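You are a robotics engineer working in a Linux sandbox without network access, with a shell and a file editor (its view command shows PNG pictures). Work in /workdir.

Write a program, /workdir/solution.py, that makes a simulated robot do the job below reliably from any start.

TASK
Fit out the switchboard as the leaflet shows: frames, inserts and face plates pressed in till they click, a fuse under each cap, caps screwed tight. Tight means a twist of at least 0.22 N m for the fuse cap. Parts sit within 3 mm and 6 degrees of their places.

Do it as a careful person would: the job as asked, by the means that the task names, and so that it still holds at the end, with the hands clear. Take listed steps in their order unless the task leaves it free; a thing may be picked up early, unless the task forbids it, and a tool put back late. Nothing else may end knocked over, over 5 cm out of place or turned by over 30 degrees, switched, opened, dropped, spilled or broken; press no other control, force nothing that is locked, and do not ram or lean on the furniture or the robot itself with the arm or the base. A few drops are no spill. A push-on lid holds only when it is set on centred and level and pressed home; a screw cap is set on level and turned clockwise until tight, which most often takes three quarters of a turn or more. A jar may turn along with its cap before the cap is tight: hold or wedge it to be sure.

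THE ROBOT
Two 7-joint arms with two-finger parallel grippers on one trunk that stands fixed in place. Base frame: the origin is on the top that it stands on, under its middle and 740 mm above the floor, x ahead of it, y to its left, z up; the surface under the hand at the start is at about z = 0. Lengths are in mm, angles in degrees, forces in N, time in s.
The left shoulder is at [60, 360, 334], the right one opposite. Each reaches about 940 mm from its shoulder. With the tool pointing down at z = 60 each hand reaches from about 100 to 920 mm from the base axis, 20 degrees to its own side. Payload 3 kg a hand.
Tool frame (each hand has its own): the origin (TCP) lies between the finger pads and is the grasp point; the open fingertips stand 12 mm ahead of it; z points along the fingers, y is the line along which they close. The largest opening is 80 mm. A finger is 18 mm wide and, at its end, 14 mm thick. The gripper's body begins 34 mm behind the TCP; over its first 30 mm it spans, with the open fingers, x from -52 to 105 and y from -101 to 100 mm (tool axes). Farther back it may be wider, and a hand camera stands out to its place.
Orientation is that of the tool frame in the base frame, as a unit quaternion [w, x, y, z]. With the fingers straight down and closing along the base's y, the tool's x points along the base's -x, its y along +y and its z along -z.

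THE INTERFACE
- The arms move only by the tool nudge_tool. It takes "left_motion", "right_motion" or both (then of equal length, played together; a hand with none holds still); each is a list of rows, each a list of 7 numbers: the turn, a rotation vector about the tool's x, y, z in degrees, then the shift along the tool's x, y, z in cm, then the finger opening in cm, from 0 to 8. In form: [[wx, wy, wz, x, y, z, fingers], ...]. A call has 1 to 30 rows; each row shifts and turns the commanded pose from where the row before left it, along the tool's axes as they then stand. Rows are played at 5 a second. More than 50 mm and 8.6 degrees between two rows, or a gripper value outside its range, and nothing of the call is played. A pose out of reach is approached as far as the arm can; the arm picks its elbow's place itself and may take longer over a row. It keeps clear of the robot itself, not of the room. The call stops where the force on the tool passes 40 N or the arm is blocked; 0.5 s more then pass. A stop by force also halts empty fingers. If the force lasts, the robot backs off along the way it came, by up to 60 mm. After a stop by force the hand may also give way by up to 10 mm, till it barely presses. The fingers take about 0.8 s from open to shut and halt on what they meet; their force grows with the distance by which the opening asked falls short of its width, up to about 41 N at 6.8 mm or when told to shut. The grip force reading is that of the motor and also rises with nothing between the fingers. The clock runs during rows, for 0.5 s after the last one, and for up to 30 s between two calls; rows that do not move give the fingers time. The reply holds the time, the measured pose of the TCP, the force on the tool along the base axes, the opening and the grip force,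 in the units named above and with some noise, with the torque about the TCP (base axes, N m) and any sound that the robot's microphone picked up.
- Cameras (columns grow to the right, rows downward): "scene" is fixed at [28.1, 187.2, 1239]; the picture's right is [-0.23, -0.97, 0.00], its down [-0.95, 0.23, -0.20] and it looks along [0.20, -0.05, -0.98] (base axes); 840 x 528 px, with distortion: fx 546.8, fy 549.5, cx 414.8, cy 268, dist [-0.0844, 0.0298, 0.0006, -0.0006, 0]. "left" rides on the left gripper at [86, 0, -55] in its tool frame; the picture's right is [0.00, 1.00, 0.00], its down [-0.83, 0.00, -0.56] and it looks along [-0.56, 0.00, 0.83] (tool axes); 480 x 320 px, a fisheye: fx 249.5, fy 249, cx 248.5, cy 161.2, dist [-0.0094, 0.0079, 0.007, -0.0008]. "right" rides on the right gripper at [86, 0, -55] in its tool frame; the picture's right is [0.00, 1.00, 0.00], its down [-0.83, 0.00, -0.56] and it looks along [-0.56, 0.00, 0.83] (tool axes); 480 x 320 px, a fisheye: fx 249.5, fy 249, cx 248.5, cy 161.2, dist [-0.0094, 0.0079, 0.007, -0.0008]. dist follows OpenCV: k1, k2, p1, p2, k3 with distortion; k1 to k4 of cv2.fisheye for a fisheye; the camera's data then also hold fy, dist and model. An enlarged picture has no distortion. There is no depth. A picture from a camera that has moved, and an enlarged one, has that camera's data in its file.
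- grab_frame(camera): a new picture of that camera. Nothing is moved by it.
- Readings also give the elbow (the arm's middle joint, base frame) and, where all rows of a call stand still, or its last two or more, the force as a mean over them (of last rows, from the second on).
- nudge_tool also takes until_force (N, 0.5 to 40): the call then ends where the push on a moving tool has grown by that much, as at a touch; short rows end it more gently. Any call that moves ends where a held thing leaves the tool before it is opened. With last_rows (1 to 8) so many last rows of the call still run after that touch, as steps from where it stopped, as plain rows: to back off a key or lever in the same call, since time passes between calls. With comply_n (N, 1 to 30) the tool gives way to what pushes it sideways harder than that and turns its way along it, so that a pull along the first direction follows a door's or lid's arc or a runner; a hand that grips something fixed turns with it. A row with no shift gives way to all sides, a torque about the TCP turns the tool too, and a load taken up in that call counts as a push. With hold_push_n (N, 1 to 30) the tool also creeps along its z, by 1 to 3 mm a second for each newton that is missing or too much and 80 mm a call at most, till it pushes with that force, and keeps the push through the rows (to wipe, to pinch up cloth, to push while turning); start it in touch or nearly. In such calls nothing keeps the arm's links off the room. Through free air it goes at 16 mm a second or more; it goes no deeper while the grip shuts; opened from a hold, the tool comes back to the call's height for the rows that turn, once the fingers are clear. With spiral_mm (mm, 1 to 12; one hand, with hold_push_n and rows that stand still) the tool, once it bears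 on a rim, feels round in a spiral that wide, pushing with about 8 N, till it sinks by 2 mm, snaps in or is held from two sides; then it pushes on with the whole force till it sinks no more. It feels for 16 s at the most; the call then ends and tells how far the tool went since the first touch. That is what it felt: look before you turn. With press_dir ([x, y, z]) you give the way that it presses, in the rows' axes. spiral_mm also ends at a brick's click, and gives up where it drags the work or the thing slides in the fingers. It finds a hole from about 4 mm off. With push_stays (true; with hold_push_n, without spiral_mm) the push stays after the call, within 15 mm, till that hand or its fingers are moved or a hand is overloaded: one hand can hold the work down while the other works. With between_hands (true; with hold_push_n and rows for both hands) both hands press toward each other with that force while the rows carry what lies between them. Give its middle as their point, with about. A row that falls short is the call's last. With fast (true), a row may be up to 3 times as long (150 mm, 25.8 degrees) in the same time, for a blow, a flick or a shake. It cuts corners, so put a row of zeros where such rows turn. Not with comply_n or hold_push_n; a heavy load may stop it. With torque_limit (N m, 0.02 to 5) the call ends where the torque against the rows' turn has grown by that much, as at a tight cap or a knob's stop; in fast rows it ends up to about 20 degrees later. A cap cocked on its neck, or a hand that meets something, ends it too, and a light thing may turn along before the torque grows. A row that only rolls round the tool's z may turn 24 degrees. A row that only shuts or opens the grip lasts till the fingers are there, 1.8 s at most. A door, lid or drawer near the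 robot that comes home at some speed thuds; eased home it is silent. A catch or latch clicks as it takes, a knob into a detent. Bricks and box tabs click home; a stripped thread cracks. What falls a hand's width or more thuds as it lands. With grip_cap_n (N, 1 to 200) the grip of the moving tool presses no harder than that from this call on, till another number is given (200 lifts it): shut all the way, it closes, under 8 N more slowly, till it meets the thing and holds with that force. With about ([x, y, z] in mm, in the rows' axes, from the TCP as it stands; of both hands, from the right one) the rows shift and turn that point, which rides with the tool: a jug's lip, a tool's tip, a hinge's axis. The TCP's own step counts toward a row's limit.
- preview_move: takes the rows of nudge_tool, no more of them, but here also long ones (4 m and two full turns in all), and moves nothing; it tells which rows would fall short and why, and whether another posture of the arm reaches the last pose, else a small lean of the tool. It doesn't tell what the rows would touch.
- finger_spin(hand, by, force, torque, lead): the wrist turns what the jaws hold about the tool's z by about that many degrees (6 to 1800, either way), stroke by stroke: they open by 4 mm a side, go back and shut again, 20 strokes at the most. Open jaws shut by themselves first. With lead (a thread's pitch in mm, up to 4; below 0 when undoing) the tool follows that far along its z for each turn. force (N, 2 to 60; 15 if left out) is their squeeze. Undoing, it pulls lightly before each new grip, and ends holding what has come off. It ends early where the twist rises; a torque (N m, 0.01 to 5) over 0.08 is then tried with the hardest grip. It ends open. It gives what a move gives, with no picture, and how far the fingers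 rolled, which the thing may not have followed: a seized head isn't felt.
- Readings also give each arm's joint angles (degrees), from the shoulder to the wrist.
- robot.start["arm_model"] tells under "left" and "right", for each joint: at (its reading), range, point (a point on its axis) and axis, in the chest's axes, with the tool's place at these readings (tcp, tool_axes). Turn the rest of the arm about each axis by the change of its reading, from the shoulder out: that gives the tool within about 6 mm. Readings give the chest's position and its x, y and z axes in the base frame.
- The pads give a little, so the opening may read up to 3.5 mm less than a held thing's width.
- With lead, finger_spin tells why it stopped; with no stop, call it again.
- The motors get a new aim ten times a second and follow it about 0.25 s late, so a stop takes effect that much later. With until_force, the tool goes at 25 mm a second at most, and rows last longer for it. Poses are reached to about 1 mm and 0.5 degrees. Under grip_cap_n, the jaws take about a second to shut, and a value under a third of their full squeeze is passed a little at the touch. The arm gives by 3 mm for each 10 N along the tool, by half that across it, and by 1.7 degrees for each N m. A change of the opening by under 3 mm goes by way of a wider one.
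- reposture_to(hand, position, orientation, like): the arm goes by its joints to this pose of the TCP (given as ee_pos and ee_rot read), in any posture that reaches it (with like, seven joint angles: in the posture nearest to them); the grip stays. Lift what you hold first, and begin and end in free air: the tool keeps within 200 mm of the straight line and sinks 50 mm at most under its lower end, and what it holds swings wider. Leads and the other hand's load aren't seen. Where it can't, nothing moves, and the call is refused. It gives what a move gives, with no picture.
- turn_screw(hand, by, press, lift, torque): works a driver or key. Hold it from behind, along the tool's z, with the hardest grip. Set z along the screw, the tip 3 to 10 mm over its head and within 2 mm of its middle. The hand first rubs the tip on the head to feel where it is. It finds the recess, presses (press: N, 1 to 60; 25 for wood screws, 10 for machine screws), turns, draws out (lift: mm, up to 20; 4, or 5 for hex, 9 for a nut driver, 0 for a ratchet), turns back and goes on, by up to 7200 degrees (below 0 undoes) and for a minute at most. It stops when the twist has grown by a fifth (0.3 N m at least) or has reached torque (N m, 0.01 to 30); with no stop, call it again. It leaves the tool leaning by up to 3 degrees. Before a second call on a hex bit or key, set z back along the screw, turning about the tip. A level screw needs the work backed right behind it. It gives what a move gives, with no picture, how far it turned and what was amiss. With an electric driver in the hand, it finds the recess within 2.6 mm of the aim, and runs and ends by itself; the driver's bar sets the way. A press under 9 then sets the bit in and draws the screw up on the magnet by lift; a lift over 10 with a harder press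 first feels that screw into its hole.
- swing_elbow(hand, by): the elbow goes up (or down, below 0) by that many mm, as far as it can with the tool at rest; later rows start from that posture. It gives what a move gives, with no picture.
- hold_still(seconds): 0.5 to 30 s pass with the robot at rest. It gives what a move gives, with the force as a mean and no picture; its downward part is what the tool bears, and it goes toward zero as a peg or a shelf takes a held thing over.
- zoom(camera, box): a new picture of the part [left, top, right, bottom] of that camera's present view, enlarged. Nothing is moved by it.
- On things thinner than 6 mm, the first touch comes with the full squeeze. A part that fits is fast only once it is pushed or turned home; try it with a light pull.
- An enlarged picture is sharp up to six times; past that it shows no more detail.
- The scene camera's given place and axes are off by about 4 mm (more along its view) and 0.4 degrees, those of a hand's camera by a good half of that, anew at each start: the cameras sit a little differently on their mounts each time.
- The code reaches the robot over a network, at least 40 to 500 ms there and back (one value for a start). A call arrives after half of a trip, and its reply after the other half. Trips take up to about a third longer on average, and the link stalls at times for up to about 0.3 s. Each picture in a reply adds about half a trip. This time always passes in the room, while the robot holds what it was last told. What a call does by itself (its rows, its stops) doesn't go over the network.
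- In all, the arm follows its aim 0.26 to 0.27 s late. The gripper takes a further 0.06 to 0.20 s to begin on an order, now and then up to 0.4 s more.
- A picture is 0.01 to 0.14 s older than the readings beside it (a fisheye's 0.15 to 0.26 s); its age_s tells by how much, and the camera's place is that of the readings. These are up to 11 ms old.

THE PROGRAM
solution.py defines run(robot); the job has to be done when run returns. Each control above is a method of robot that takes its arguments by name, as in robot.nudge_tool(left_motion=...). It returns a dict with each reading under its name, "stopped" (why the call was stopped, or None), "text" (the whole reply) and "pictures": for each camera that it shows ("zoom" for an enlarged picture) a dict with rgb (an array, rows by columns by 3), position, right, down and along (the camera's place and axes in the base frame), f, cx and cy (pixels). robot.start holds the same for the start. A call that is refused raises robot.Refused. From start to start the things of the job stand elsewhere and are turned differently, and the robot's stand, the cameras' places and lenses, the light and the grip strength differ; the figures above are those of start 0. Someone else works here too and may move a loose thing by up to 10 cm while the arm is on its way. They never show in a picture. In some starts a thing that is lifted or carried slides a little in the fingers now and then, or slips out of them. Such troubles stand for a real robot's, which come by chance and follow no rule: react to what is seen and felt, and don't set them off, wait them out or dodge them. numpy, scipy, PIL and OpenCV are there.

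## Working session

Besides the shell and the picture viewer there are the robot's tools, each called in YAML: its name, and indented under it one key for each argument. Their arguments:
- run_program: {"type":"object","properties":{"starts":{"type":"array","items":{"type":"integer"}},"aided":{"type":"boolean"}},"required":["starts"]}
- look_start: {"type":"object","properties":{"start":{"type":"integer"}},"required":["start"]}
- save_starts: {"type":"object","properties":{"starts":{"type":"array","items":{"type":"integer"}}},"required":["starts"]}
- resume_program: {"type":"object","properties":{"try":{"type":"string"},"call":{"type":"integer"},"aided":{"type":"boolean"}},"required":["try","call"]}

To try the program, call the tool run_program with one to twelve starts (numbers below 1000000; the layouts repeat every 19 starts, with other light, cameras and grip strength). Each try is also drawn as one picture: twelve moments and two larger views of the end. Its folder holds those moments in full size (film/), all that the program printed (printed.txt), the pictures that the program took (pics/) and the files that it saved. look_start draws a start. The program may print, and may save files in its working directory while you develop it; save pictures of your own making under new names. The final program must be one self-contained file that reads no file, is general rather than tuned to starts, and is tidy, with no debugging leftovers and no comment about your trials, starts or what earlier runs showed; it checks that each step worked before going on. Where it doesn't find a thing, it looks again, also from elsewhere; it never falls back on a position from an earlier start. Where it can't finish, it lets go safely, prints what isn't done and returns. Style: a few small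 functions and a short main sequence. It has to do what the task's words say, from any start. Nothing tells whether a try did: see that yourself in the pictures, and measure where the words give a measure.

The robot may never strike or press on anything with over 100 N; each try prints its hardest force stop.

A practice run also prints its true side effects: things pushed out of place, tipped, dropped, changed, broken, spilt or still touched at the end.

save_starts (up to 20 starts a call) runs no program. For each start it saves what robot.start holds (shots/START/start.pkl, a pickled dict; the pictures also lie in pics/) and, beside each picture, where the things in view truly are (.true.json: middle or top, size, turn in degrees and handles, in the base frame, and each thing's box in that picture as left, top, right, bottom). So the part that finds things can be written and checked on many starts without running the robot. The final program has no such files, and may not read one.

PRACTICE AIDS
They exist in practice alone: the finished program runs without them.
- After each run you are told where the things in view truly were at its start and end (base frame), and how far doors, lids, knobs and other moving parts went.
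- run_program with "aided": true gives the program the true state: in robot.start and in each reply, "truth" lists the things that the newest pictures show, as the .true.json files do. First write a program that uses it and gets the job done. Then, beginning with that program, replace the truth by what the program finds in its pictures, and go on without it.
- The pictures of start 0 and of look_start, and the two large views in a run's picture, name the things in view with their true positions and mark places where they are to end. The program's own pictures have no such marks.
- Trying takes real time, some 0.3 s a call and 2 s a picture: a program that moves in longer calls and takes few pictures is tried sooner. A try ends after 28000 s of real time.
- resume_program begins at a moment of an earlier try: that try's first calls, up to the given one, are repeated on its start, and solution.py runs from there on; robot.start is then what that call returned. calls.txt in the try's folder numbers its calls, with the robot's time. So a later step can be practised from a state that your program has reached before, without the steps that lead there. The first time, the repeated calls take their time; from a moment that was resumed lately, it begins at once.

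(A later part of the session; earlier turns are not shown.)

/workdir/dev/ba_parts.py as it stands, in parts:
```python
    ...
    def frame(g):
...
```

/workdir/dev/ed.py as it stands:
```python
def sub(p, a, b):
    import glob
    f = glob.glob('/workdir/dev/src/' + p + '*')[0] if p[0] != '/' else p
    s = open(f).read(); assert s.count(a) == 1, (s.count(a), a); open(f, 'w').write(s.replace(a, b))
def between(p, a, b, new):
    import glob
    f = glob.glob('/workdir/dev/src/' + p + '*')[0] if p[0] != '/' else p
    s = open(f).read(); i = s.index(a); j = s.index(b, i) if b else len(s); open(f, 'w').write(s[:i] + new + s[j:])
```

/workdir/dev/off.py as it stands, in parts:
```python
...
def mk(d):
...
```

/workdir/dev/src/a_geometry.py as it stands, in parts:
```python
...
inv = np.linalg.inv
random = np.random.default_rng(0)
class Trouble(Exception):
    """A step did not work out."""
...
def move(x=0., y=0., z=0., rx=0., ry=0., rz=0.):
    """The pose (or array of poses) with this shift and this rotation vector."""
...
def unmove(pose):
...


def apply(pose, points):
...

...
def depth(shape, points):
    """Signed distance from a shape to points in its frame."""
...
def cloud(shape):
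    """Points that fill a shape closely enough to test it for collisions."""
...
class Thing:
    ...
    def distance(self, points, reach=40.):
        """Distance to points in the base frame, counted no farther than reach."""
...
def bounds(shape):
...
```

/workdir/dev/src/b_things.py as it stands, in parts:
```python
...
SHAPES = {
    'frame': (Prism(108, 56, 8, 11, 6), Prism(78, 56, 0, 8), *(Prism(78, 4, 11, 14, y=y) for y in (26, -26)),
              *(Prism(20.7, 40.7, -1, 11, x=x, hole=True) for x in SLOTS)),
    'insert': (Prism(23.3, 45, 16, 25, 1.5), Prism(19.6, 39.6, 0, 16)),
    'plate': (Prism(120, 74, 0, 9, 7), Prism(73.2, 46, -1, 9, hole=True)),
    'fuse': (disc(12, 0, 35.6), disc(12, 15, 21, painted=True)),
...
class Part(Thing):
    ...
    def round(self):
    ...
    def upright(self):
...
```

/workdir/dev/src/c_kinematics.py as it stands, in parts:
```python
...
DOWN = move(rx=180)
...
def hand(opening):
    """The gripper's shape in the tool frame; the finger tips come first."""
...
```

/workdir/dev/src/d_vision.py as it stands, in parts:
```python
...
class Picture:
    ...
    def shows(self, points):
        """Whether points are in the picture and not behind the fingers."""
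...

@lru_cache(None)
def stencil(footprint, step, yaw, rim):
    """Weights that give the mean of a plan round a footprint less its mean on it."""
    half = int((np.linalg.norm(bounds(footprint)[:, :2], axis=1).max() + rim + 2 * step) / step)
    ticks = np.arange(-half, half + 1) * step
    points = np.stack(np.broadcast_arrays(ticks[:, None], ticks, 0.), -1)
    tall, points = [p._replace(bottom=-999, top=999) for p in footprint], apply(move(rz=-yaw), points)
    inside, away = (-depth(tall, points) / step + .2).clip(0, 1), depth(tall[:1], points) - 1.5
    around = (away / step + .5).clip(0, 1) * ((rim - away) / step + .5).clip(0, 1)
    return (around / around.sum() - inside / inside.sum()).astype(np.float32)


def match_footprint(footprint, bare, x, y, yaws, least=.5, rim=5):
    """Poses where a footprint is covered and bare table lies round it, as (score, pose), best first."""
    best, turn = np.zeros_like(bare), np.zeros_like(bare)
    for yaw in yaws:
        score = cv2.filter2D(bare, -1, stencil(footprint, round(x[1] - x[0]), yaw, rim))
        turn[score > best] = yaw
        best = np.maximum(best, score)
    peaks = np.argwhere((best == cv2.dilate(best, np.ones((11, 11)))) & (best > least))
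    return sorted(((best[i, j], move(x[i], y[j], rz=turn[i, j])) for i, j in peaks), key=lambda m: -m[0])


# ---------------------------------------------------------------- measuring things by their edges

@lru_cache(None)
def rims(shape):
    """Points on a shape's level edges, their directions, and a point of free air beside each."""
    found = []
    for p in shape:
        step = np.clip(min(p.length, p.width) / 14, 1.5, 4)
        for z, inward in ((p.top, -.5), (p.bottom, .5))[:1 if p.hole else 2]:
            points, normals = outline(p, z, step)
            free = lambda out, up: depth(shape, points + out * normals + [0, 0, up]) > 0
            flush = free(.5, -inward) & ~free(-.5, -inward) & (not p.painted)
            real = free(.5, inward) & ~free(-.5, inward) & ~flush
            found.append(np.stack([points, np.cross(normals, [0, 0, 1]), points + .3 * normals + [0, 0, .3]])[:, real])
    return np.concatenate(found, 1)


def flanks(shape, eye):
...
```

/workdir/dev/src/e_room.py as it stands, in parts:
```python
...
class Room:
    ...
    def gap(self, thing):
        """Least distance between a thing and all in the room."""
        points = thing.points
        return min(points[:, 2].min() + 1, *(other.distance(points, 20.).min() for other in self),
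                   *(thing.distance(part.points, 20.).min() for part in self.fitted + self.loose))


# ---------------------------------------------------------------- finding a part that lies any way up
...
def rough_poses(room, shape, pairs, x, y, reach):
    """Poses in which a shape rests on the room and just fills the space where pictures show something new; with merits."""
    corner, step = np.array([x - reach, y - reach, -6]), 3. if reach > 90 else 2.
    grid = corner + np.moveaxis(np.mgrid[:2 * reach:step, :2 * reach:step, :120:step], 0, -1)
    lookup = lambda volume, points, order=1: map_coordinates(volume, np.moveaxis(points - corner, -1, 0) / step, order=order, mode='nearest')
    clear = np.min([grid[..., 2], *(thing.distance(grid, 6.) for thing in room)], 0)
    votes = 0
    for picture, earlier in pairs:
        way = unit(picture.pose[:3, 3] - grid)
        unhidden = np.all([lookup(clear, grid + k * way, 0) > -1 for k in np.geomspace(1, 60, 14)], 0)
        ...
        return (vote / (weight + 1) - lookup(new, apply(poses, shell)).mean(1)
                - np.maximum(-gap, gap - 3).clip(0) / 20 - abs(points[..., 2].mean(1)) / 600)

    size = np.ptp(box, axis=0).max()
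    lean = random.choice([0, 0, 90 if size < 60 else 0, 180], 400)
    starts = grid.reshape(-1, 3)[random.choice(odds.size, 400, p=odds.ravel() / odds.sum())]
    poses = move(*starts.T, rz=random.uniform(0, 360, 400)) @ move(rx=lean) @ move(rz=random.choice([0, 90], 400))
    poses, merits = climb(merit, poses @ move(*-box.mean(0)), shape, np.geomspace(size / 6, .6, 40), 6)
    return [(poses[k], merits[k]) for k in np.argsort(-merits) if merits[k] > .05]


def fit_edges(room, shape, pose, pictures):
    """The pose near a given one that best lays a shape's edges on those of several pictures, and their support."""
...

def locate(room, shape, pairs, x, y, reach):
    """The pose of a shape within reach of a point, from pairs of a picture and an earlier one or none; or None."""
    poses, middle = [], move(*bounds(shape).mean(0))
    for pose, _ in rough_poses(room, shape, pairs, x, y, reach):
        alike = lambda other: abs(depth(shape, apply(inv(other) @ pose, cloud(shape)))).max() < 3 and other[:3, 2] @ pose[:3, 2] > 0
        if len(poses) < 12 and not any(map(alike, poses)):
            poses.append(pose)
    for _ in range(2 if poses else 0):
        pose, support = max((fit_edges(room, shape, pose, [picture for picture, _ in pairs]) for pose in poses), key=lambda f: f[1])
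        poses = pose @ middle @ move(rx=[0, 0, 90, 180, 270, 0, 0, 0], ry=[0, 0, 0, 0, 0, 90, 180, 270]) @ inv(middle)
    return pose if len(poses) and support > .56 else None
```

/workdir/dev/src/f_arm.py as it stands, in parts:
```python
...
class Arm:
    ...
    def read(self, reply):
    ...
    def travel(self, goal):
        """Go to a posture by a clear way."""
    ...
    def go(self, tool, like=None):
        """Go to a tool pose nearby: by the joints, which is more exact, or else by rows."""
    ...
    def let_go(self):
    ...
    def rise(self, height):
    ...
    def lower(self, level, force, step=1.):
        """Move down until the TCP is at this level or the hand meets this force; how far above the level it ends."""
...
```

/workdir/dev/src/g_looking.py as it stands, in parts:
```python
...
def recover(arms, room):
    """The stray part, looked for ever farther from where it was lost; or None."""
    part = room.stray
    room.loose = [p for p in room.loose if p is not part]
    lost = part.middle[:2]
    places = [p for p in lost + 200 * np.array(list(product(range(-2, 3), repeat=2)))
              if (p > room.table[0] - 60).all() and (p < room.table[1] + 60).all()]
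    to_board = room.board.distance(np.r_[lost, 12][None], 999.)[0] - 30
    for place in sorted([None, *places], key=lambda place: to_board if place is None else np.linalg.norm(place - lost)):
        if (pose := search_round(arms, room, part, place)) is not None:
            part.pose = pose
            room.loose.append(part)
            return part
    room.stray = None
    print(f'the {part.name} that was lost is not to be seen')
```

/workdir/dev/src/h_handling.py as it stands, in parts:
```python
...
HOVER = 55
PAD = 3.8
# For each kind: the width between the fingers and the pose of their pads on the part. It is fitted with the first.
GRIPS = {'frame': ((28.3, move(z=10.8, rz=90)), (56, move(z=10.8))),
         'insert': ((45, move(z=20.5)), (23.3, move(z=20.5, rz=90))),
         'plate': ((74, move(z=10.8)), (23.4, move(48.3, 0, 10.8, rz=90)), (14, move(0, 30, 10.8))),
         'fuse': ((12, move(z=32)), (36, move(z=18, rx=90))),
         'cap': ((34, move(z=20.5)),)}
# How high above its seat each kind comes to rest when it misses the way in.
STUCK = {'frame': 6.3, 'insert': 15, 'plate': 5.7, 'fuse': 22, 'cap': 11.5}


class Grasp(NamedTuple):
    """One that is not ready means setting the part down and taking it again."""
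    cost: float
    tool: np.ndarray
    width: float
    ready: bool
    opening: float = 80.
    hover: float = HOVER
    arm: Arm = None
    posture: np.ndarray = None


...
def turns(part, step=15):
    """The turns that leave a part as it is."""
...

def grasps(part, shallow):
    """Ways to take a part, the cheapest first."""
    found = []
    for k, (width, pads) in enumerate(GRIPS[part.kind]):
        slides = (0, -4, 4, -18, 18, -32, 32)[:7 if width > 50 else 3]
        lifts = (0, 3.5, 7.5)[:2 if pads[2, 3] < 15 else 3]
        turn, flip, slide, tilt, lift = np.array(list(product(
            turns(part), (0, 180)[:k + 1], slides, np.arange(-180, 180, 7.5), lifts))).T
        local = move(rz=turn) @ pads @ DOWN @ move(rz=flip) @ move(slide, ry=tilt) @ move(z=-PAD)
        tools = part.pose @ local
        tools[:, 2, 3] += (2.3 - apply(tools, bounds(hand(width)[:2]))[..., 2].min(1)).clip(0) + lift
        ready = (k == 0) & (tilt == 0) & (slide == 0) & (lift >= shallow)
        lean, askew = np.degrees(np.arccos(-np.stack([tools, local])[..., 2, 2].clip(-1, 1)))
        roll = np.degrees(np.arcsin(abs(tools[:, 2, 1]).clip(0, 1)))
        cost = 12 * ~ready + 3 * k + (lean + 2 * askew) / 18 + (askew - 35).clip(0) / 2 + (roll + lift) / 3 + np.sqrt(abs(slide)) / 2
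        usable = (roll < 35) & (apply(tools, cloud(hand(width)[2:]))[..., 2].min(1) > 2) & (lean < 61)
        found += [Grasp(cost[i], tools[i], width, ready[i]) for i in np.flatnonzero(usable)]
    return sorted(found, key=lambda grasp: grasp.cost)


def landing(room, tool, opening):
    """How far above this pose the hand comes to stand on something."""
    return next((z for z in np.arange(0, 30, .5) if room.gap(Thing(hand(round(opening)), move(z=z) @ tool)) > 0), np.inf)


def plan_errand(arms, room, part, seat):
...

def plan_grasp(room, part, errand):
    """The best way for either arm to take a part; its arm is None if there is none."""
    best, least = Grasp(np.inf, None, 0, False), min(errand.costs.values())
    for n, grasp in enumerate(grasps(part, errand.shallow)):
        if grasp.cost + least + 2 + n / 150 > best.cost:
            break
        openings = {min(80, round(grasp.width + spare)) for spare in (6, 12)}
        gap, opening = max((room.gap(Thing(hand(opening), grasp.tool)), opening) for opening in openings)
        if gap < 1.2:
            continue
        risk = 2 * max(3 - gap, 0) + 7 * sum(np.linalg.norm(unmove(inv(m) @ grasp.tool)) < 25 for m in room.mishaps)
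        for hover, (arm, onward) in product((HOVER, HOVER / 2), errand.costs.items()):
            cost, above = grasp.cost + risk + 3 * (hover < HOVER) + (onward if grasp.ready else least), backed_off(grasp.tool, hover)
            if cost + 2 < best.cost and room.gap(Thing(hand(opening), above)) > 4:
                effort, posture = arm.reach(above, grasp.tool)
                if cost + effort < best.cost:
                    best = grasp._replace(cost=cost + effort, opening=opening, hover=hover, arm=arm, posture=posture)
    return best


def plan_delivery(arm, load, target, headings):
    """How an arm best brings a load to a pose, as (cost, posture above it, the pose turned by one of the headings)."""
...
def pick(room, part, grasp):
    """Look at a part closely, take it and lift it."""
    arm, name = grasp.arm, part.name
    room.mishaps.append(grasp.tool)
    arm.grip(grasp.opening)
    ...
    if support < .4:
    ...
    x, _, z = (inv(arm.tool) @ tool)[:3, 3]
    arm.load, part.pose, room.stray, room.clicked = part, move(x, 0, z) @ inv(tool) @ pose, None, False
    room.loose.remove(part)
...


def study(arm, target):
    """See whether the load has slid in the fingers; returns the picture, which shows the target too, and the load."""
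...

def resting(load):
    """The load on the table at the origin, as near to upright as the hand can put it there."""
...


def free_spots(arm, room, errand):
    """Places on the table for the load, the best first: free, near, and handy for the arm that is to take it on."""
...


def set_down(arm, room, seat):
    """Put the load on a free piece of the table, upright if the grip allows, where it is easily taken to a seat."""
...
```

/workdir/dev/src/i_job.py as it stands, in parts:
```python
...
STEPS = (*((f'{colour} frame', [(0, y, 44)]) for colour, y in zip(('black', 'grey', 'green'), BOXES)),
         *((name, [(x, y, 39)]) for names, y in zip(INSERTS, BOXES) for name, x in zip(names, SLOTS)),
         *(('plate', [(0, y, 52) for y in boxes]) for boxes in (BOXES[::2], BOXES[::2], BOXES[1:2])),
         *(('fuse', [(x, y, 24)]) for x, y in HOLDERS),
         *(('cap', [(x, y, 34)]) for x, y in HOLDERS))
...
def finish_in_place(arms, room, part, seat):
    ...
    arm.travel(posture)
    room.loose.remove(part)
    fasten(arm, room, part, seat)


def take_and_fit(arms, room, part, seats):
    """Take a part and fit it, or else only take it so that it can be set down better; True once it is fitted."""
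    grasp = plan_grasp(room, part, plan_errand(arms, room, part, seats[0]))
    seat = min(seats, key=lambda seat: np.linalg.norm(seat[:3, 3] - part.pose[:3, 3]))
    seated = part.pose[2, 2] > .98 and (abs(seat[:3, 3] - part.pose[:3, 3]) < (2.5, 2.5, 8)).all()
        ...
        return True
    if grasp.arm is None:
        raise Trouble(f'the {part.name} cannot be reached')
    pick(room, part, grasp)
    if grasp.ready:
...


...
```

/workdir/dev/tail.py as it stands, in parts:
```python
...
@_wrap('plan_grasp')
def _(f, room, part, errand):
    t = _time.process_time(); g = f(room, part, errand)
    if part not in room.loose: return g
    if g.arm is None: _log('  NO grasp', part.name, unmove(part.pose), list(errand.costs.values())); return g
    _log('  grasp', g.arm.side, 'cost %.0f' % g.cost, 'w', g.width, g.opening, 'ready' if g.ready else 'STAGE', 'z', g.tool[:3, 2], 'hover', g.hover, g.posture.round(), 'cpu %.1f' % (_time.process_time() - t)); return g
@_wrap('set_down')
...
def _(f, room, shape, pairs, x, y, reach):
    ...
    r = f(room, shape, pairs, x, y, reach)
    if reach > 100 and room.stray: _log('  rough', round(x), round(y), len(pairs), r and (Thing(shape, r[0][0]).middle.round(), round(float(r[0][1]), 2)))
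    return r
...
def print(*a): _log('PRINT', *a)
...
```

```bash
cd /workdir; PYTHONPATH=dev python - <<'EOF'
from ed import *
between('e', 'def locate(', None, '''def locate(room, shape, pairs, x, y, reach):
    """The pose of a shape within reach of a point, from pairs of a picture and an earlier one or none; or None."""
    middle, pictures, found = move(*bounds(shape).mean(0)), [picture for picture, _ in pairs], [(None, .52)]
    rolls = middle @ move(rx=[0, 0, 90, 180, 270, 0, 0, 0], ry=[0, 0, 0, 0, 0, 90, 180, 270]) @ inv(middle)
    alike = lambda a, b: abs(depth(shape, apply(inv(a) @ b, cloud(shape)))).max() < 3 and a[:3, 2] @ b[:3, 2] > 0
    best = lambda fits: max(fits, key=lambda fit: fit[1])
    for _ in range(3):
        poses = []
        for pose in rough_poses(room, shape, pairs, x, y, reach):
            if len(poses) < 12 and not any(alike(other, pose) for other in poses):
                poses.append(pose)
        if not poses or best(found)[1] > .67:
            break
        pose, _ = best(fit_edges(room, shape, pose, pictures) for pose in poses)
        found += [fit_edges(room, shape, pose @ roll, pictures) for roll in rolls]
    return best(found)[0]

''')
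sub('e', '''    """Poses in which a shape rests on the room and just fills the space where pictures show something new; with merits."""''',
 '''    """Poses, the best first, in which a shape rests on the room and just fills the space where something new shows."""''')
sub('e', "return [(poses[k], merits[k]) for k in np.argsort(-merits) if merits[k] > .05]", "return [poses[k] for k in np.argsort(-merits) if merits[k] > .12]")
sub('e', '''        poses = []
        for pose in rough_poses(room, shape, pairs, x, y, reach):
            if len(poses) < 12 and not any(alike(other, pose) for other in poses):
                poses.append(pose)
        if not poses or best(found)[1] > .67:
            break
''', '''        poses = []
        for pose in rough_poses(room, shape, pairs, x, y, reach) if best(found)[1] < .67 else ():
            if len(poses) < 12 and not any(alike(other, pose) for other in poses):
                poses.append(pose)
        if not poses:
            break
''')
sub('g', "for pose, _ in rough_poses(", "for pose in rough_poses(")
sub('g', '''    for place in sorted([None, *places], key=lambda place: to_board if place is None else np.linalg.norm(place - lost)):
''', '''    places = sorted([None, *places], key=lambda place: to_board if place is None else np.linalg.norm(place - lost))
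    for place in places[:2 if part.kind == 'fuse' else None]:
''')
sub('g', "    print(f'the {part.name} that was lost is not to be seen')\n", "")
sub('/workdir/dev/tail.py', "r and (Thing(shape, r[0][0]).middle.round(), round(float(r[0][1]), 2))", "r and Thing(shape, r[0]).middle.round()")

between('h', "GRIPS = {", "# How high", '''GRIPS = {'frame': ((28.3, move(z=10.8, rz=90)), (56, move(z=10.8))),
         'insert': ((45, move(z=20.5)), (23.3, move(z=20.5, rz=90)), (25, move(z=12.5, rx=90) @ move(ry=90))),
         'plate': ((74, move(z=10.8)), (23.4, move(48.3, 0, 10.8, rz=90)), (14, move(0, 30, 10.8))),
         'fuse': (*((12, move(z=z)) for z in (32, 4, 18)), (35.6, move(z=17.8, rx=90))),
         'cap': ((34, move(z=20.5)), (30, move(z=15, rx=90)))}
# The tilt from which each kind, let go on the table, still falls back upright.
TIPPING = {'frame': 70, 'insert': 24, 'plate': 70, 'fuse': 12, 'cap': 30}
''')
between('h', "def grasps(", "def landing(", '''@lru_cache(None)
def face(kind, grip):
    """Points, 1 mm apart, of the face that a finger meets in one of the grips."""
    width, pads = GRIPS[kind][grip]
    points = apply(pads, np.array(list(product(range(-60, 61), [width / 2 - .05], range(-40, 41)))))
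    return points[depth(SHAPES[kind], points) < 0]


def left_tilted(part, tools):
    """The tilt that is left when a part held by these tool poses (in its frame) is stood up as far as the hand can lean."""
    x, y, z, height = tools[:, 2].T
    if part.kind == 'fuse':
        x, z, height = np.where(z > 0, (-x, -z, 35.6 - height), (x, z, height))
    out, back = np.where(x < 0, [[108], [47]], [[60], [45]])
    most = np.arctan2(back, out) + np.arcsin((height - 2) / np.hypot(out, back))
    return np.where((abs(y) > .5) | (height < 12), 90, np.degrees(np.arccos(-z.clip(-1, 1)) - most).clip(0))


def grasps(part, shallow):
    """Ways to take a part, the cheapest first."""
    found = []
    for k, (width, pads) in enumerate(GRIPS[part.kind]):
        points = face(part.kind, k)
        slides = [s for s in (0, -5, 5, -12, 12, -20, 20, -32, 32) if abs(s) <= apply(inv(pads), points)[:, 0].max() + 5.1]
        turn, flip, slide, tilt, lift = np.array(list(product(
            turns(part), (0, 180)[:k + 1], slides, np.arange(-180, 180, 7.5), (0, 3.5, 7.5)))).T
        turned = part.pose @ move(rz=turn)
        tools = turned @ pads @ DOWN @ move(rz=flip) @ move(slide, ry=tilt) @ move(z=-PAD)
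        lean, roll = np.degrees([np.arccos(-tools[:, 2, 2].clip(-1, 1)), np.arcsin(abs(tools[:, 2, 1]).clip(0, 1))])
        turned, tools, slide, tilt, lift, lean, roll = (v[(lean < 61) & (roll < 35)] for v in (turned, tools, slide, tilt, lift, lean, roll))
        tools[:, 2, 3] += (1.7 - apply(tools, bounds(hand(width)[:2]))[..., 2].min(1)).clip(0) + lift
        some = points[::len(points) // 97 + 1]
        x, _, z = np.moveaxis(apply(inv(tools) @ turned, some), -1, 0)
        hold = ((abs(x) < 8) & (abs(z - 3) < 8.5)).mean(1) * len(points) * (4 if width in (12, 34) else 1)
        ready = (k == 0) & (tilt == 0) & (slide == 0) & (lift >= shallow)
        tilted = left_tilted(part, inv(turned) @ tools) / TIPPING[part.kind]
        cost = (12 * ~ready + 2 * k + lean / 18 + abs(tilt).clip(0, 45) / 9 + (roll + lift) / 3 + np.sqrt(abs(slide)) / 2
                + 8 * tilted.clip(0, 1) + 25 * (tilted > 1) + 12 * (tilted > 5) + (40 - hold).clip(0) / 4)
        usable = (hold > 15) & (apply(tools, cloud(hand(width)[2:]))[..., 2].min(1) > 2)
        found += [Grasp(cost[i], tools[i], width, ready[i]) for i in np.flatnonzero(usable)]
    return sorted(found, key=lambda grasp: grasp.cost)


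''')
sub('h', '''def plan_grasp(room, part, errand):
    """The best way for either arm to take a part; its arm is None if there is none."""
    best, least = Grasp(np.inf, None, 0, False), min(errand.costs.values())
''', '''def plan_grasp(room, part, errand, limit=np.inf):
    """The best way for either arm to take a part; its arm is None if there is none that costs less than the limit."""
    best, least = Grasp(limit, None, 0, False), min(errand.costs.values())
''')
sub('h', "risk = 2 * max(3 - gap, 0)", "risk = 2 * max(2.7 - gap, 0)")
sub('h', '''    room.loose.remove(part)
    room.mishaps.pop()
''', '''    if part.kind == 'fuse' and part.pose[2, 2] > 0:
        part.pose = part.pose @ move(z=35.6, rx=180)
    room.loose.remove(part)
    room.mishaps.pop()
''')
between('h', "def resting(", "def free_spots(", '''def settled(part):
    """The pose in which a part comes to rest when it is let go on the table."""
    up = part.pose[2, :3]
    if up[2] > np.cos(np.radians(TIPPING[part.kind])):
        side = [0, 0, 1]
    elif up[2] < -.7 or TIPPING[part.kind] > 45:
        side = [0, 0, -1]
    else:
        side = up * [1, 1, 0] * (part.round or abs(up) == abs(up[:2]).max())
    pose = part.pose @ move(0, 0, 0, *Rotation.align_vectors([up], [side])[0].as_rotvec(degrees=True))
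    return move(z=-apply(pose, cloud(part.shape))[:, 2].min()) @ pose


def resting(load):
    """The load as the hand best puts it on the table at the origin, and as it will then come to rest."""
    options = []
    for lean in range(-64, 65):
        turn = DOWN @ move(ry=lean)
        points = apply(turn, load.points)
        tool = move(*-points.mean(0)[:2], -points[:, 2].min()) @ turn
        held = tool @ load.pose
        rest, dip = settled(replace(load, pose=held)), max(1.4 - Thing(hand(80), tool).points[:, 2].min(), 0)
        options.append((100 * (dip - rest[2, 2]) + np.linalg.norm(unmove(inv(held) @ rest)[3:]) + abs(lean) / 10, held, rest))
    return min(options, key=lambda option: option[0])[1:]


''')
between('h', "def set_down(", None, '''def plan_set_down(arm, room, seat):
    """Where to put the load so that it is easily taken on to a seat: the posture above, the pose let go and that at rest."""
    load, errand = arm.load, plan_errand((arm, arm.other), room, arm.load, seat)
    held, rest = resting(load)
    floor = min(errand.costs.values()) + grasps(replace(load, pose=rest), errand.shallow)[0].cost
    least, best = 90, None
    for n, ((x, y, _), heading) in enumerate(product(free_spots(arm, room, errand), range(0, 360, 45))):
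        if least < 12 + n / 5:
            break
        place = move(x, y, rz=heading)
        cost, posture, _ = plan_delivery(arm, load, place @ held, [0])
        if cost < least:
            again = plan_grasp(room, replace(load, pose=place @ rest), errand, floor + min(least - cost, 30))
            cost += again.cost - floor + 20 * (again.arm is None or rest[2, 2] > .9 and not again.ready)
        if cost < least:
            least, best = cost, (posture, place @ held, place @ rest)
    if best is None:
        raise Trouble(f'there is no room to put the {load.name} down')
    return best


def set_down(arm, room, seat):
    """Put the load on a free piece of the table, upright if the grip allows."""
    posture, target, rest = plan_set_down(arm, room, seat)
    arm.travel(posture)
    sure = False
    with suppress(Trouble):
        study(arm, target)
        sure = target[2, 2] > .99
    if arm.load:
        tool = target @ inv(arm.load.pose)
        arm.go(move(z=HOVER - 15) @ tool)
        arm.lower(tool[2, 3] + 5, 4, 4)
        sure &= abs(arm.lower(tool[2, 3] - 3, 3) - 3) < 2.9
        part = arm.let_go()
        part.pose, room.stray = rest, None if sure or part.kind == 'fuse' else part
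        room.loose.append(part)
    arm.rise(HOVER)

''')
sub('/workdir/dev/tail.py', '''def _(f, room, part, errand):
    t = _time.process_time(); g = f(room, part, errand)''', '''def _(f, room, part, errand, *a):
    t = _time.process_time(); g = f(room, part, errand, *a)''')
EOF
dev/build; cat > /tmp/t8.py <<'EOF'
from off import *
rng = np.random.default_rng(int(sys.argv[2])); kind = sys.argv[1]
step = dict(frame=0, insert=3, plate=12, fuse=15, cap=17)[kind]
ATT = dict(insert=[move(ry=83), move(ry=-83), move(rx=180), move(rx=85)], fuse=[move(ry=90)], cap=[move(ry=90), move(rx=180)], frame=[move(rx=180)], plate=[move(rx=180)])[kind]
t0 = time.time(); res = []
while time.time() - t0 < float(sys.argv[3]):
    f = rng.choice(glob.glob('/workdir/runs/036_start*/state00.pkl')); arms, room = mk(pickle.load(open(f, 'rb')))
    for name, places in STEPS[:step]:
        c = [p for p in room.loose if p.name == name]
        if c: room.loose.remove(c[0]); c[0].pose = room.board.pose @ move(*places[0 if len(room.fitted) != 13 else 1]); room.fitted.append(c[0])
    seat = room.board.pose @ move(*STEPS[step][1][0])
    c = [p for p in room.loose if p.kind == kind]; part = c[rng.integers(len(c))]; room.loose.remove(part)
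    for _ in range(200):
        a = rng.integers(len(ATT)); xy = part.middle[:2] + rng.uniform(0, 1) * (seat[:2, 3] - part.middle[:2]) + rng.normal(0, 50, 2)
        pose = move(*xy, rz=rng.uniform(0, 360)) @ ATT[a]; pose[2, 3] -= apply(pose, cloud(part.shape))[:, 2].min()
        if room.gap(Thing(part.shape, pose)) > .5: break
    part.pose = pose; room.loose.append(part); t = time.time()
    g = plan_grasp(room, part, plan_errand(arms, room, part, seat)); t = time.time() - t
    near = min(room.fixed + room.loose[:-1], key=lambda o: o.distance(part.points, 200.).min())
    info = f'{f[23:25]} att{a} {part.middle[:2].round()} near {getattr(near, "kind", None) or room.fixed.index(near)} {near.distance(part.points, 200.).min():.0f}'
    if g.arm is None: print('NONE', info, '%.0fs' % t, flush=True); res.append(2); continue
    load = replace(part, pose=inv(g.tool) @ part.pose)
    if kind == 'fuse' and load.pose[2, 2] > 0: load.pose = load.pose @ move(z=35.6, rx=180)
    held, rest = resting(load); res.append(int(rest[2, 2] < .9))
    if len(sys.argv) > 4: print('ok  ', info, 'w', g.width, 'cost %.0f' % g.cost, 'lean %.0f' % np.degrees(np.arccos(-g.tool[2, 2])), 'held %.0f rest %.0f' % tuple(np.degrees(np.arccos(np.clip([held[2, 2], rest[2, 2]], -1, 1)))), '%.0fs' % t, flush=True)
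print(kind, 'upright/again/none', np.bincount(res, minlength=3))
EOF
dev/py /tmp/t8.py insert 0 120 v > /tmp/o0 & dev/py /tmp/t8.py fuse 1 120 v; wait; cat /tmp/o0
```

```text
1746 solution.py
NONE 42 att0 [440. -49.] near 5 9 54s
ok   52 att2 [ 404. -146.] near insert 35 w 45 cost 58 lean 0 held 131 rest 90 1s
ok   48 att1 [144. 148.] near 5 94 w 45 cost 34 lean 45 held 4 rest 0 4s
ok   47 att2 [ 234. -199.] near 5 8 w 45 cost 63 lean 15 held 131 rest 90 4s
NONE 42 att2 [ 572. -325.] near 6 2 4s
ok   45 att3 [ 553. -328.] near insert 31 w 23.3 cost 31 lean 25 held 6 rest 0 1s
ok   43 att2 [230. 309.] near 5 17 w 45 cost 67 lean 8 held 180 rest 180 4s
ok   51 att3 [434.  -8.] near 5 3 w 23.3 cost 39 lean 10 held 14 rest 0 3s
ok   50 att0 [ 439. -276.] near insert 38 w 45 cost 27 lean 30 held 0 rest 0 0s
ok   51 att2 [ 207. -252.] near insert 25 w 23.3 cost 60 lean 15 held 108 rest 90 4s
ok   48 att3 [365. -39.] near 5 27 w 23.3 cost 33 lean 18 held 11 rest 0 4s
ok   48 att0 [ 413. -101.] near stand 16 w 45 cost 31 lean 53 held 0 rest 0 1s
ok   44 att2 [ 511. -170.] near insert 50 w 45 cost 58 lean 0 held 131 rest 90 1s
ok   51 att3 [234. -19.] near 5 12 w 23.3 cost 35 lean 40 held 10 rest 0 20s
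ok   47 att2 [ 223. -109.] near 5 18 w 45 cost 59 lean 15 held 133 rest 90 1s
ok   48 att2 [166. 229.] near insert 48 w 45 cost 65 lean 0 held 123 rest 90 14s
ok   50 att1 [135. 137.] near insert 4 w 25 cost 64 lean 17 held 90 rest 90 6s
ok   51 att3 [ 240. -149.] near 5 5 w 23.3 cost 38 lean 10 held 14 rest 0 2s
ok   44 att2 [ 498. -271.] near cap 64 w 45 cost 57 lean 0 held 131 rest 90 0s
ok   45 att1 [ 176. -267.] near fuse 34 w 45 cost 44 lean 16 held 10 rest 0 2s
ok   50 att0 [465. -83.] near stand 8 w 25 cost 60 lean 7 held 90 rest 90 2s
ok   45 att0 [ 235. -129.] near 5 12 w 45 cost 41 lean 8 held 17 rest 0 1s
ok   49 att0 [378. -70.] near insert 3 w 25 cost 60 lean 7 held 90 rest 90 2s
NONE 44 att2 [532.  82.] near 6 7 3s
NONE 47 att0 [ 205. -204.] near insert 12 9s
ok   42 att2 [ 475. -177.] near insert 10 w 45 cost 59 lean 8 held 180 rest 180 1s
ok   50 att1 [429. 166.] near insert 7 w 45 cost 37 lean 16 held 10 rest 0 1s
ok   44 att3 [ 366. -134.] near cap 29 w 23.3 cost 31 lean 25 held 6 rest 0 2s
ok   43 att1 [299. -77.] near 5 61 w 45 cost 33 lean 16 held 13 rest 0 3s
ok   42 att3 [ 180. -356.] near 1 36 w 25 cost 76 lean 45 held 90 rest 90 15s
ok   45 att3 [ 544. -271.] near cap 13 w 23.3 cost 62 lean 27 held 90 rest 90 3s
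ok   44 att3 [ 522. -197.] near insert 80 w 23.3 cost 31 lean 25 held 6 rest 0 2s
insert upright/again/none [14 14  3]Traceback (most recent call last):
  File "/tmp/t8.py", line 10, in <module>
    if c: room.loose.remove(c[0]); c[0].pose = room.board.pose @ move(*places[0 if len(room.fitted) != 13 else 1]); room.fitted.append(c[0])
                                                                       ~~~~~~^^^^^^^^^^^^^^^^^^^^^^^^^^^^^^^^^^^^
IndexError: list index out of range
```

```bash
cd /workdir; PYTHONPATH=dev python - <<'EOF'
from ed import *
sub('h', "    return np.where((abs(y) > .5) | (height < 12), 90, np.degrees(np.arccos(-z.clip(-1, 1)) - most).clip(0))",
 "    return np.degrees(np.arccos(-z.clip(-1, 1)) - most).clip(90 * ((abs(y) > .5) | (height < 12)))")
sub('h', '''    """One that is not ready means setting the part down and taking it again."""
    cost: float
    tool: np.ndarray
    width: float
    ready: bool
''', '''    """held is the part's pose in the tool frame. One that is not ready means setting it down and taking it again."""
    cost: float
    tool: np.ndarray = None
    held: np.ndarray = None
    width: float = 0.
    ready: bool = False
''')
sub('h', '''def grasps(part, shallow):
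    """Ways to take a part, the cheapest first."""
    found = []
''', '''def grasps(part, shallow, twist=0):
    """Ways to take a part, the cheapest first. The closing fingers are to turn it on the table by twist."""
    found, pose = [], move(*part.middle, rz=twist) @ move(*-part.middle) @ part.pose
''')
sub('h', "        turned = part.pose @ move(rz=turn)", "        turned = pose @ move(rz=turn)")
sub('h', "(slide == 0) & (lift >= shallow)", "(slide == 0) & (lift >= shallow) & (twist == 0)")
sub('h', '''        found += [Grasp(cost[i], tools[i], width, ready[i]) for i in np.flatnonzero(usable)]''',
 '''        usable &= width < 40 or abs(twist) < 20
        found += [Grasp(*row, width, ok) for *row, ok in zip(*(v[usable] for v in (cost, tools, inv(tools) @ pose, ready)))]''')
sub('h', "def plan_grasp(room, part, errand, limit=np.inf):", "def plan_grasp(room, part, errand, limit=np.inf, twist=0):")
sub('h', "Grasp(limit, None, 0, False)", "Grasp(limit)")
sub('h', "grasps(part, errand.shallow)):", "grasps(part, errand.shallow, twist)):")
sub('h', "for spare in (6, 12)}", "for spare in (6 + abs(twist) / 2, 12 + abs(twist) / 2)}")
sub('h', "move(x, 0, z) @ inv(tool) @ pose, None", "move(x, 0, z) @ grasp.held, None")
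sub('e', '''        points = thing.points
        return min(points[:, 2].min() + 1, *(other.distance(points, 20.).min() for other in self),
                   *(thing.distance(part.points, 20.).min() for part in self.fitted + self.loose))
''', '''        points = thing.points
        parts = [part for part in self.fitted + self.loose if cdist(part.pose[None, :3, 3], points).min() < 100]
        return min(points[:, 2].min() + 1, *(other.distance(points, 20.).min() for other in self.fixed + parts),
                   *(thing.distance(part.points, 20.).min() for part in parts))
''')
sub('i', '''    grasp = plan_grasp(room, part, plan_errand(arms, room, part, seats[0]))
''', '''    errand = plan_errand(arms, room, part, seats[0])
    grasp = plan_grasp(room, part, errand)
''')
sub('i', '''    if grasp.arm is None:
        raise Trouble(f'the {part.name} cannot be reached')
    pick''', '''    for twist in (15, -15, 30, -30, 45, -45):
        grasp = grasp if grasp.arm else plan_grasp(room, part, errand, twist=twist)
    if grasp.arm is None:
        raise Trouble(f'the {part.name} cannot be reached')
    pick''')
sub('/workdir/dev/tail.py', '''def _(f, room, part, errand, *a):
    t = _time.process_time(); g = f(room, part, errand, *a)''', '''def _(f, room, part, errand, *a, **k):
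    t = _time.process_time(); g = f(room, part, errand, *a, **k)''')
s = open('/tmp/t8.py').read()
s = s.replace("places[0 if len(room.fitted) != 13 else 1]", "places[-1 if len(room.fitted) == 13 else 0]")
s = s.replace("g = plan_grasp(room, part, plan_errand(arms, room, part, seat)); t", """e = plan_errand(arms, room, part, seat)
    for tw in (0, 15, -15, 30, -30, 45, -45):
        g = plan_grasp(room, part, e, twist=tw)
        if g.arm: break
    t""").replace("inv(g.tool) @ part.pose", "g.held").replace("if len(sys.argv) > 4:", "if len(sys.argv) > 4 or tw:").replace("'w', g.width", "'tw', tw, 'w', g.width")
open('/tmp/t8.py', 'w').write(s)
EOF
dev/build; dev/py /tmp/t8.py insert 0 450 > /tmp/o0 & (dev/py /tmp/t8.py fuse 1 150 v; dev/py /tmp/t8.py cap 1 120 v); wait; cat /tmp/o0
```

```text
1752 solution.py
NONE 42 att0 [440. -49.] near 5 9 328s
fuse upright/again/none [0 0 1]
ok   42 att1 [ 271. -410.] near cap 89 tw 0 w 34 cost 59 lean 15 held 113 rest 90 8s
ok   51 att1 [ 255. -397.] near cap 53 tw 0 w 34 cost 59 lean 15 held 113 rest 90 9s
ok   52 att0 [349. -39.] near 5 23 tw 0 w 34 cost 28 lean 52 held 3 rest 0 4s
ok   47 att0 [ 227. -439.] near 5 48 tw 0 w 34 cost 58 lean 27 held 11 rest 0 5s
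ok   42 att0 [ 337. -355.] near 5 32 tw 0 w 34 cost 44 lean 21 held 17 rest 0 5s
ok   42 att1 [ 337. -537.] near cap 114 tw 0 w 34 cost 57 lean 15 held 132 rest 90 3s
ok   49 att0 [361. -98.] near stand 67 tw 0 w 34 cost 28 lean 52 held 4 rest 0 1s
ok   52 att1 [399. -17.] near 5 20 tw 0 w 34 cost 56 lean nan held 129 rest 90 2s
ok   46 att0 [ 255. -117.] near cap 98 tw 0 w 34 cost 30 lean 30 held 6 rest 0 1s
ok   43 att1 [248. -87.] near 5 93 tw 0 w 34 cost 56 lean 0 held 129 rest 90 2s
ok   46 att0 [263. -12.] near 5 11 tw 0 w 34 cost 32 lean 45 held 10 rest 0 3s
ok   52 att1 [ 201. -161.] near 1 130 tw 0 w 34 cost 56 lean 0 held 129 rest 90 3s
ok   46 att1 [ 237. -121.] near cap 101 tw 0 w 34 cost 56 lean 0 held 129 rest 90 3s
ok   52 att0 [370. -18.] near 5 10 tw 0 w 34 cost 39 lean 27 held 11 rest 0 3s
ok   45 att0 [ 240. -387.] near 1 88 tw 0 w 30 cost 62 lean 52 held 90 rest 90 22s
ok   45 att1 [ 460. -179.] near 5 24 tw 0 w 34 cost 57 lean 15 held 132 rest 90 2s
ok   52 att1 [ 185. -114.] near 0 127 tw 0 w 34 cost 56 lean nan held 129 rest 90 3s
ok   51 att0 [ 294. -402.] near 5 84 tw 0 w 34 cost 52 lean 33 held 5 rest 0 5s
ok   48 att1 [ 553. -102.] near 6 53 tw 0 w 34 cost 56 lean 0 held 129 rest 90 1s
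ok   51 att1 [ 278. -435.] near cap 28 tw 0 w 34 cost 59 lean 15 held 114 rest 90 6s
ok   49 att0 [ 214. -114.] near 5 129 tw 0 w 34 cost 32 lean 23 held 12 rest 0 2s
ok   52 att1 [386.  -5.] near 5 10 tw 0 w 34 cost 56 lean 0 held 129 rest 90 1s
ok   45 att1 [ 443. -173.] near 5 8 tw 0 w 34 cost 57 lean 15 held 132 rest 90 2s
ok   46 att0 [392. -74.] near stand 33 tw 0 w 34 cost 30 lean 52 held 4 rest 0 2s
ok   48 att1 [325. -17.] near 5 3 tw 0 w 34 cost 56 lean 0 held 129 rest 90 1s
ok   45 att0 [ 322. -469.] near stand 132 tw 0 w 34 cost 44 lean 21 held 17 rest 0 3s
ok   44 att1 [481.  36.] near stand 23 tw 0 w 34 cost 56 lean nan held 129 rest 90 1s
ok   49 att0 [379. -80.] near stand 50 tw 0 w 34 cost 29 lean 23 held 12 rest 0 1s
ok   46 att0 [203.   6.] near 5 42 tw 0 w 34 cost 30 lean 23 held 12 rest 0 1s
ok   45 att1 [ 439. -241.] near 5 4 tw 0 w 34 cost 57 lean 8 held 180 rest 180 1s
ok   46 att0 [303. -23.] near 5 20 tw 0 w 34 cost 30 lean 52 held 4 rest 0 2s
ok   42 att0 [ 411. -407.] near stand 20 tw 0 w 34 cost 30 lean 30 held 6 rest 0 1s
ok   52 att0 [363. -21.] near 5 15 tw 0 w 34 cost 33 lean 15 held 17 rest 0 1s
ok   46 att1 [227.  76.] near 5 19 tw 0 w 34 cost 57 lean 0 held 129 rest 90 2s
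ok   44 att1 [266. -85.] near 5 87 tw 0 w 34 cost 56 lean 0 held 129 rest 90 3s
ok   47 att0 [ 385. -605.] near cap 108 tw 0 w 34 cost 28 lean 52 held 4 rest 0 1s
ok   47 att0 [ 385. -600.] near cap 109 tw 0 w 34 cost 29 lean 52 held 4 rest 0 1s
ok   44 att0 [ 400. -163.] near cap 67 tw 0 w 34 cost 28 lean 30 held 6 rest 0 1s
ok   52 att0 [208.  18.] near 5 36 tw 0 w 34 cost 30 lean 23 held 12 rest 0 1s
ok   43 att0 [ 270. -143.] near insert 108 tw 0 w 34 cost 32 lean 23 held 12 rest 0 3s
ok   48 att1 [ 633. -187.] near 6 135 tw 0 w 34 cost 56 lean nan held 129 rest 90 1s
cap upright/again/none [21 20  0]
ok   42 att2 [ 572. -325.] near 6 2 tw -15 w 23.3 cost 67 lean 22 held 94 rest 90 6s
ok   44 att2 [532.  82.] near 6 7 tw 15 w 23.3 cost 65 lean 38 held 100 rest 90 3s
ok   47 att0 [ 205. -204.] near insert 12 tw 15 w 45 cost 59 lean 1 held 90 rest 90 10s
NONE 44 att1 [  20. -142.] near 0 66 41s
insert upright/again/none [97 79  1]/tmp/t8.py:29: RuntimeWarning: invalid value encountered in arccos
  if len(sys.argv) > 4 or tw: print('ok  ', info, 'tw', tw, 'w', g.width, 'cost %.0f' % g.cost, 'lean %.0f' % np.degrees(np.arccos(-g.tool[2, 2])), 'held %.0f rest %.0f' % tuple(np.degrees(np.arccos(np.clip([held[2, 2], rest[2, 2]], -1, 1)))), '%.0fs' % t, flush=True)
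```

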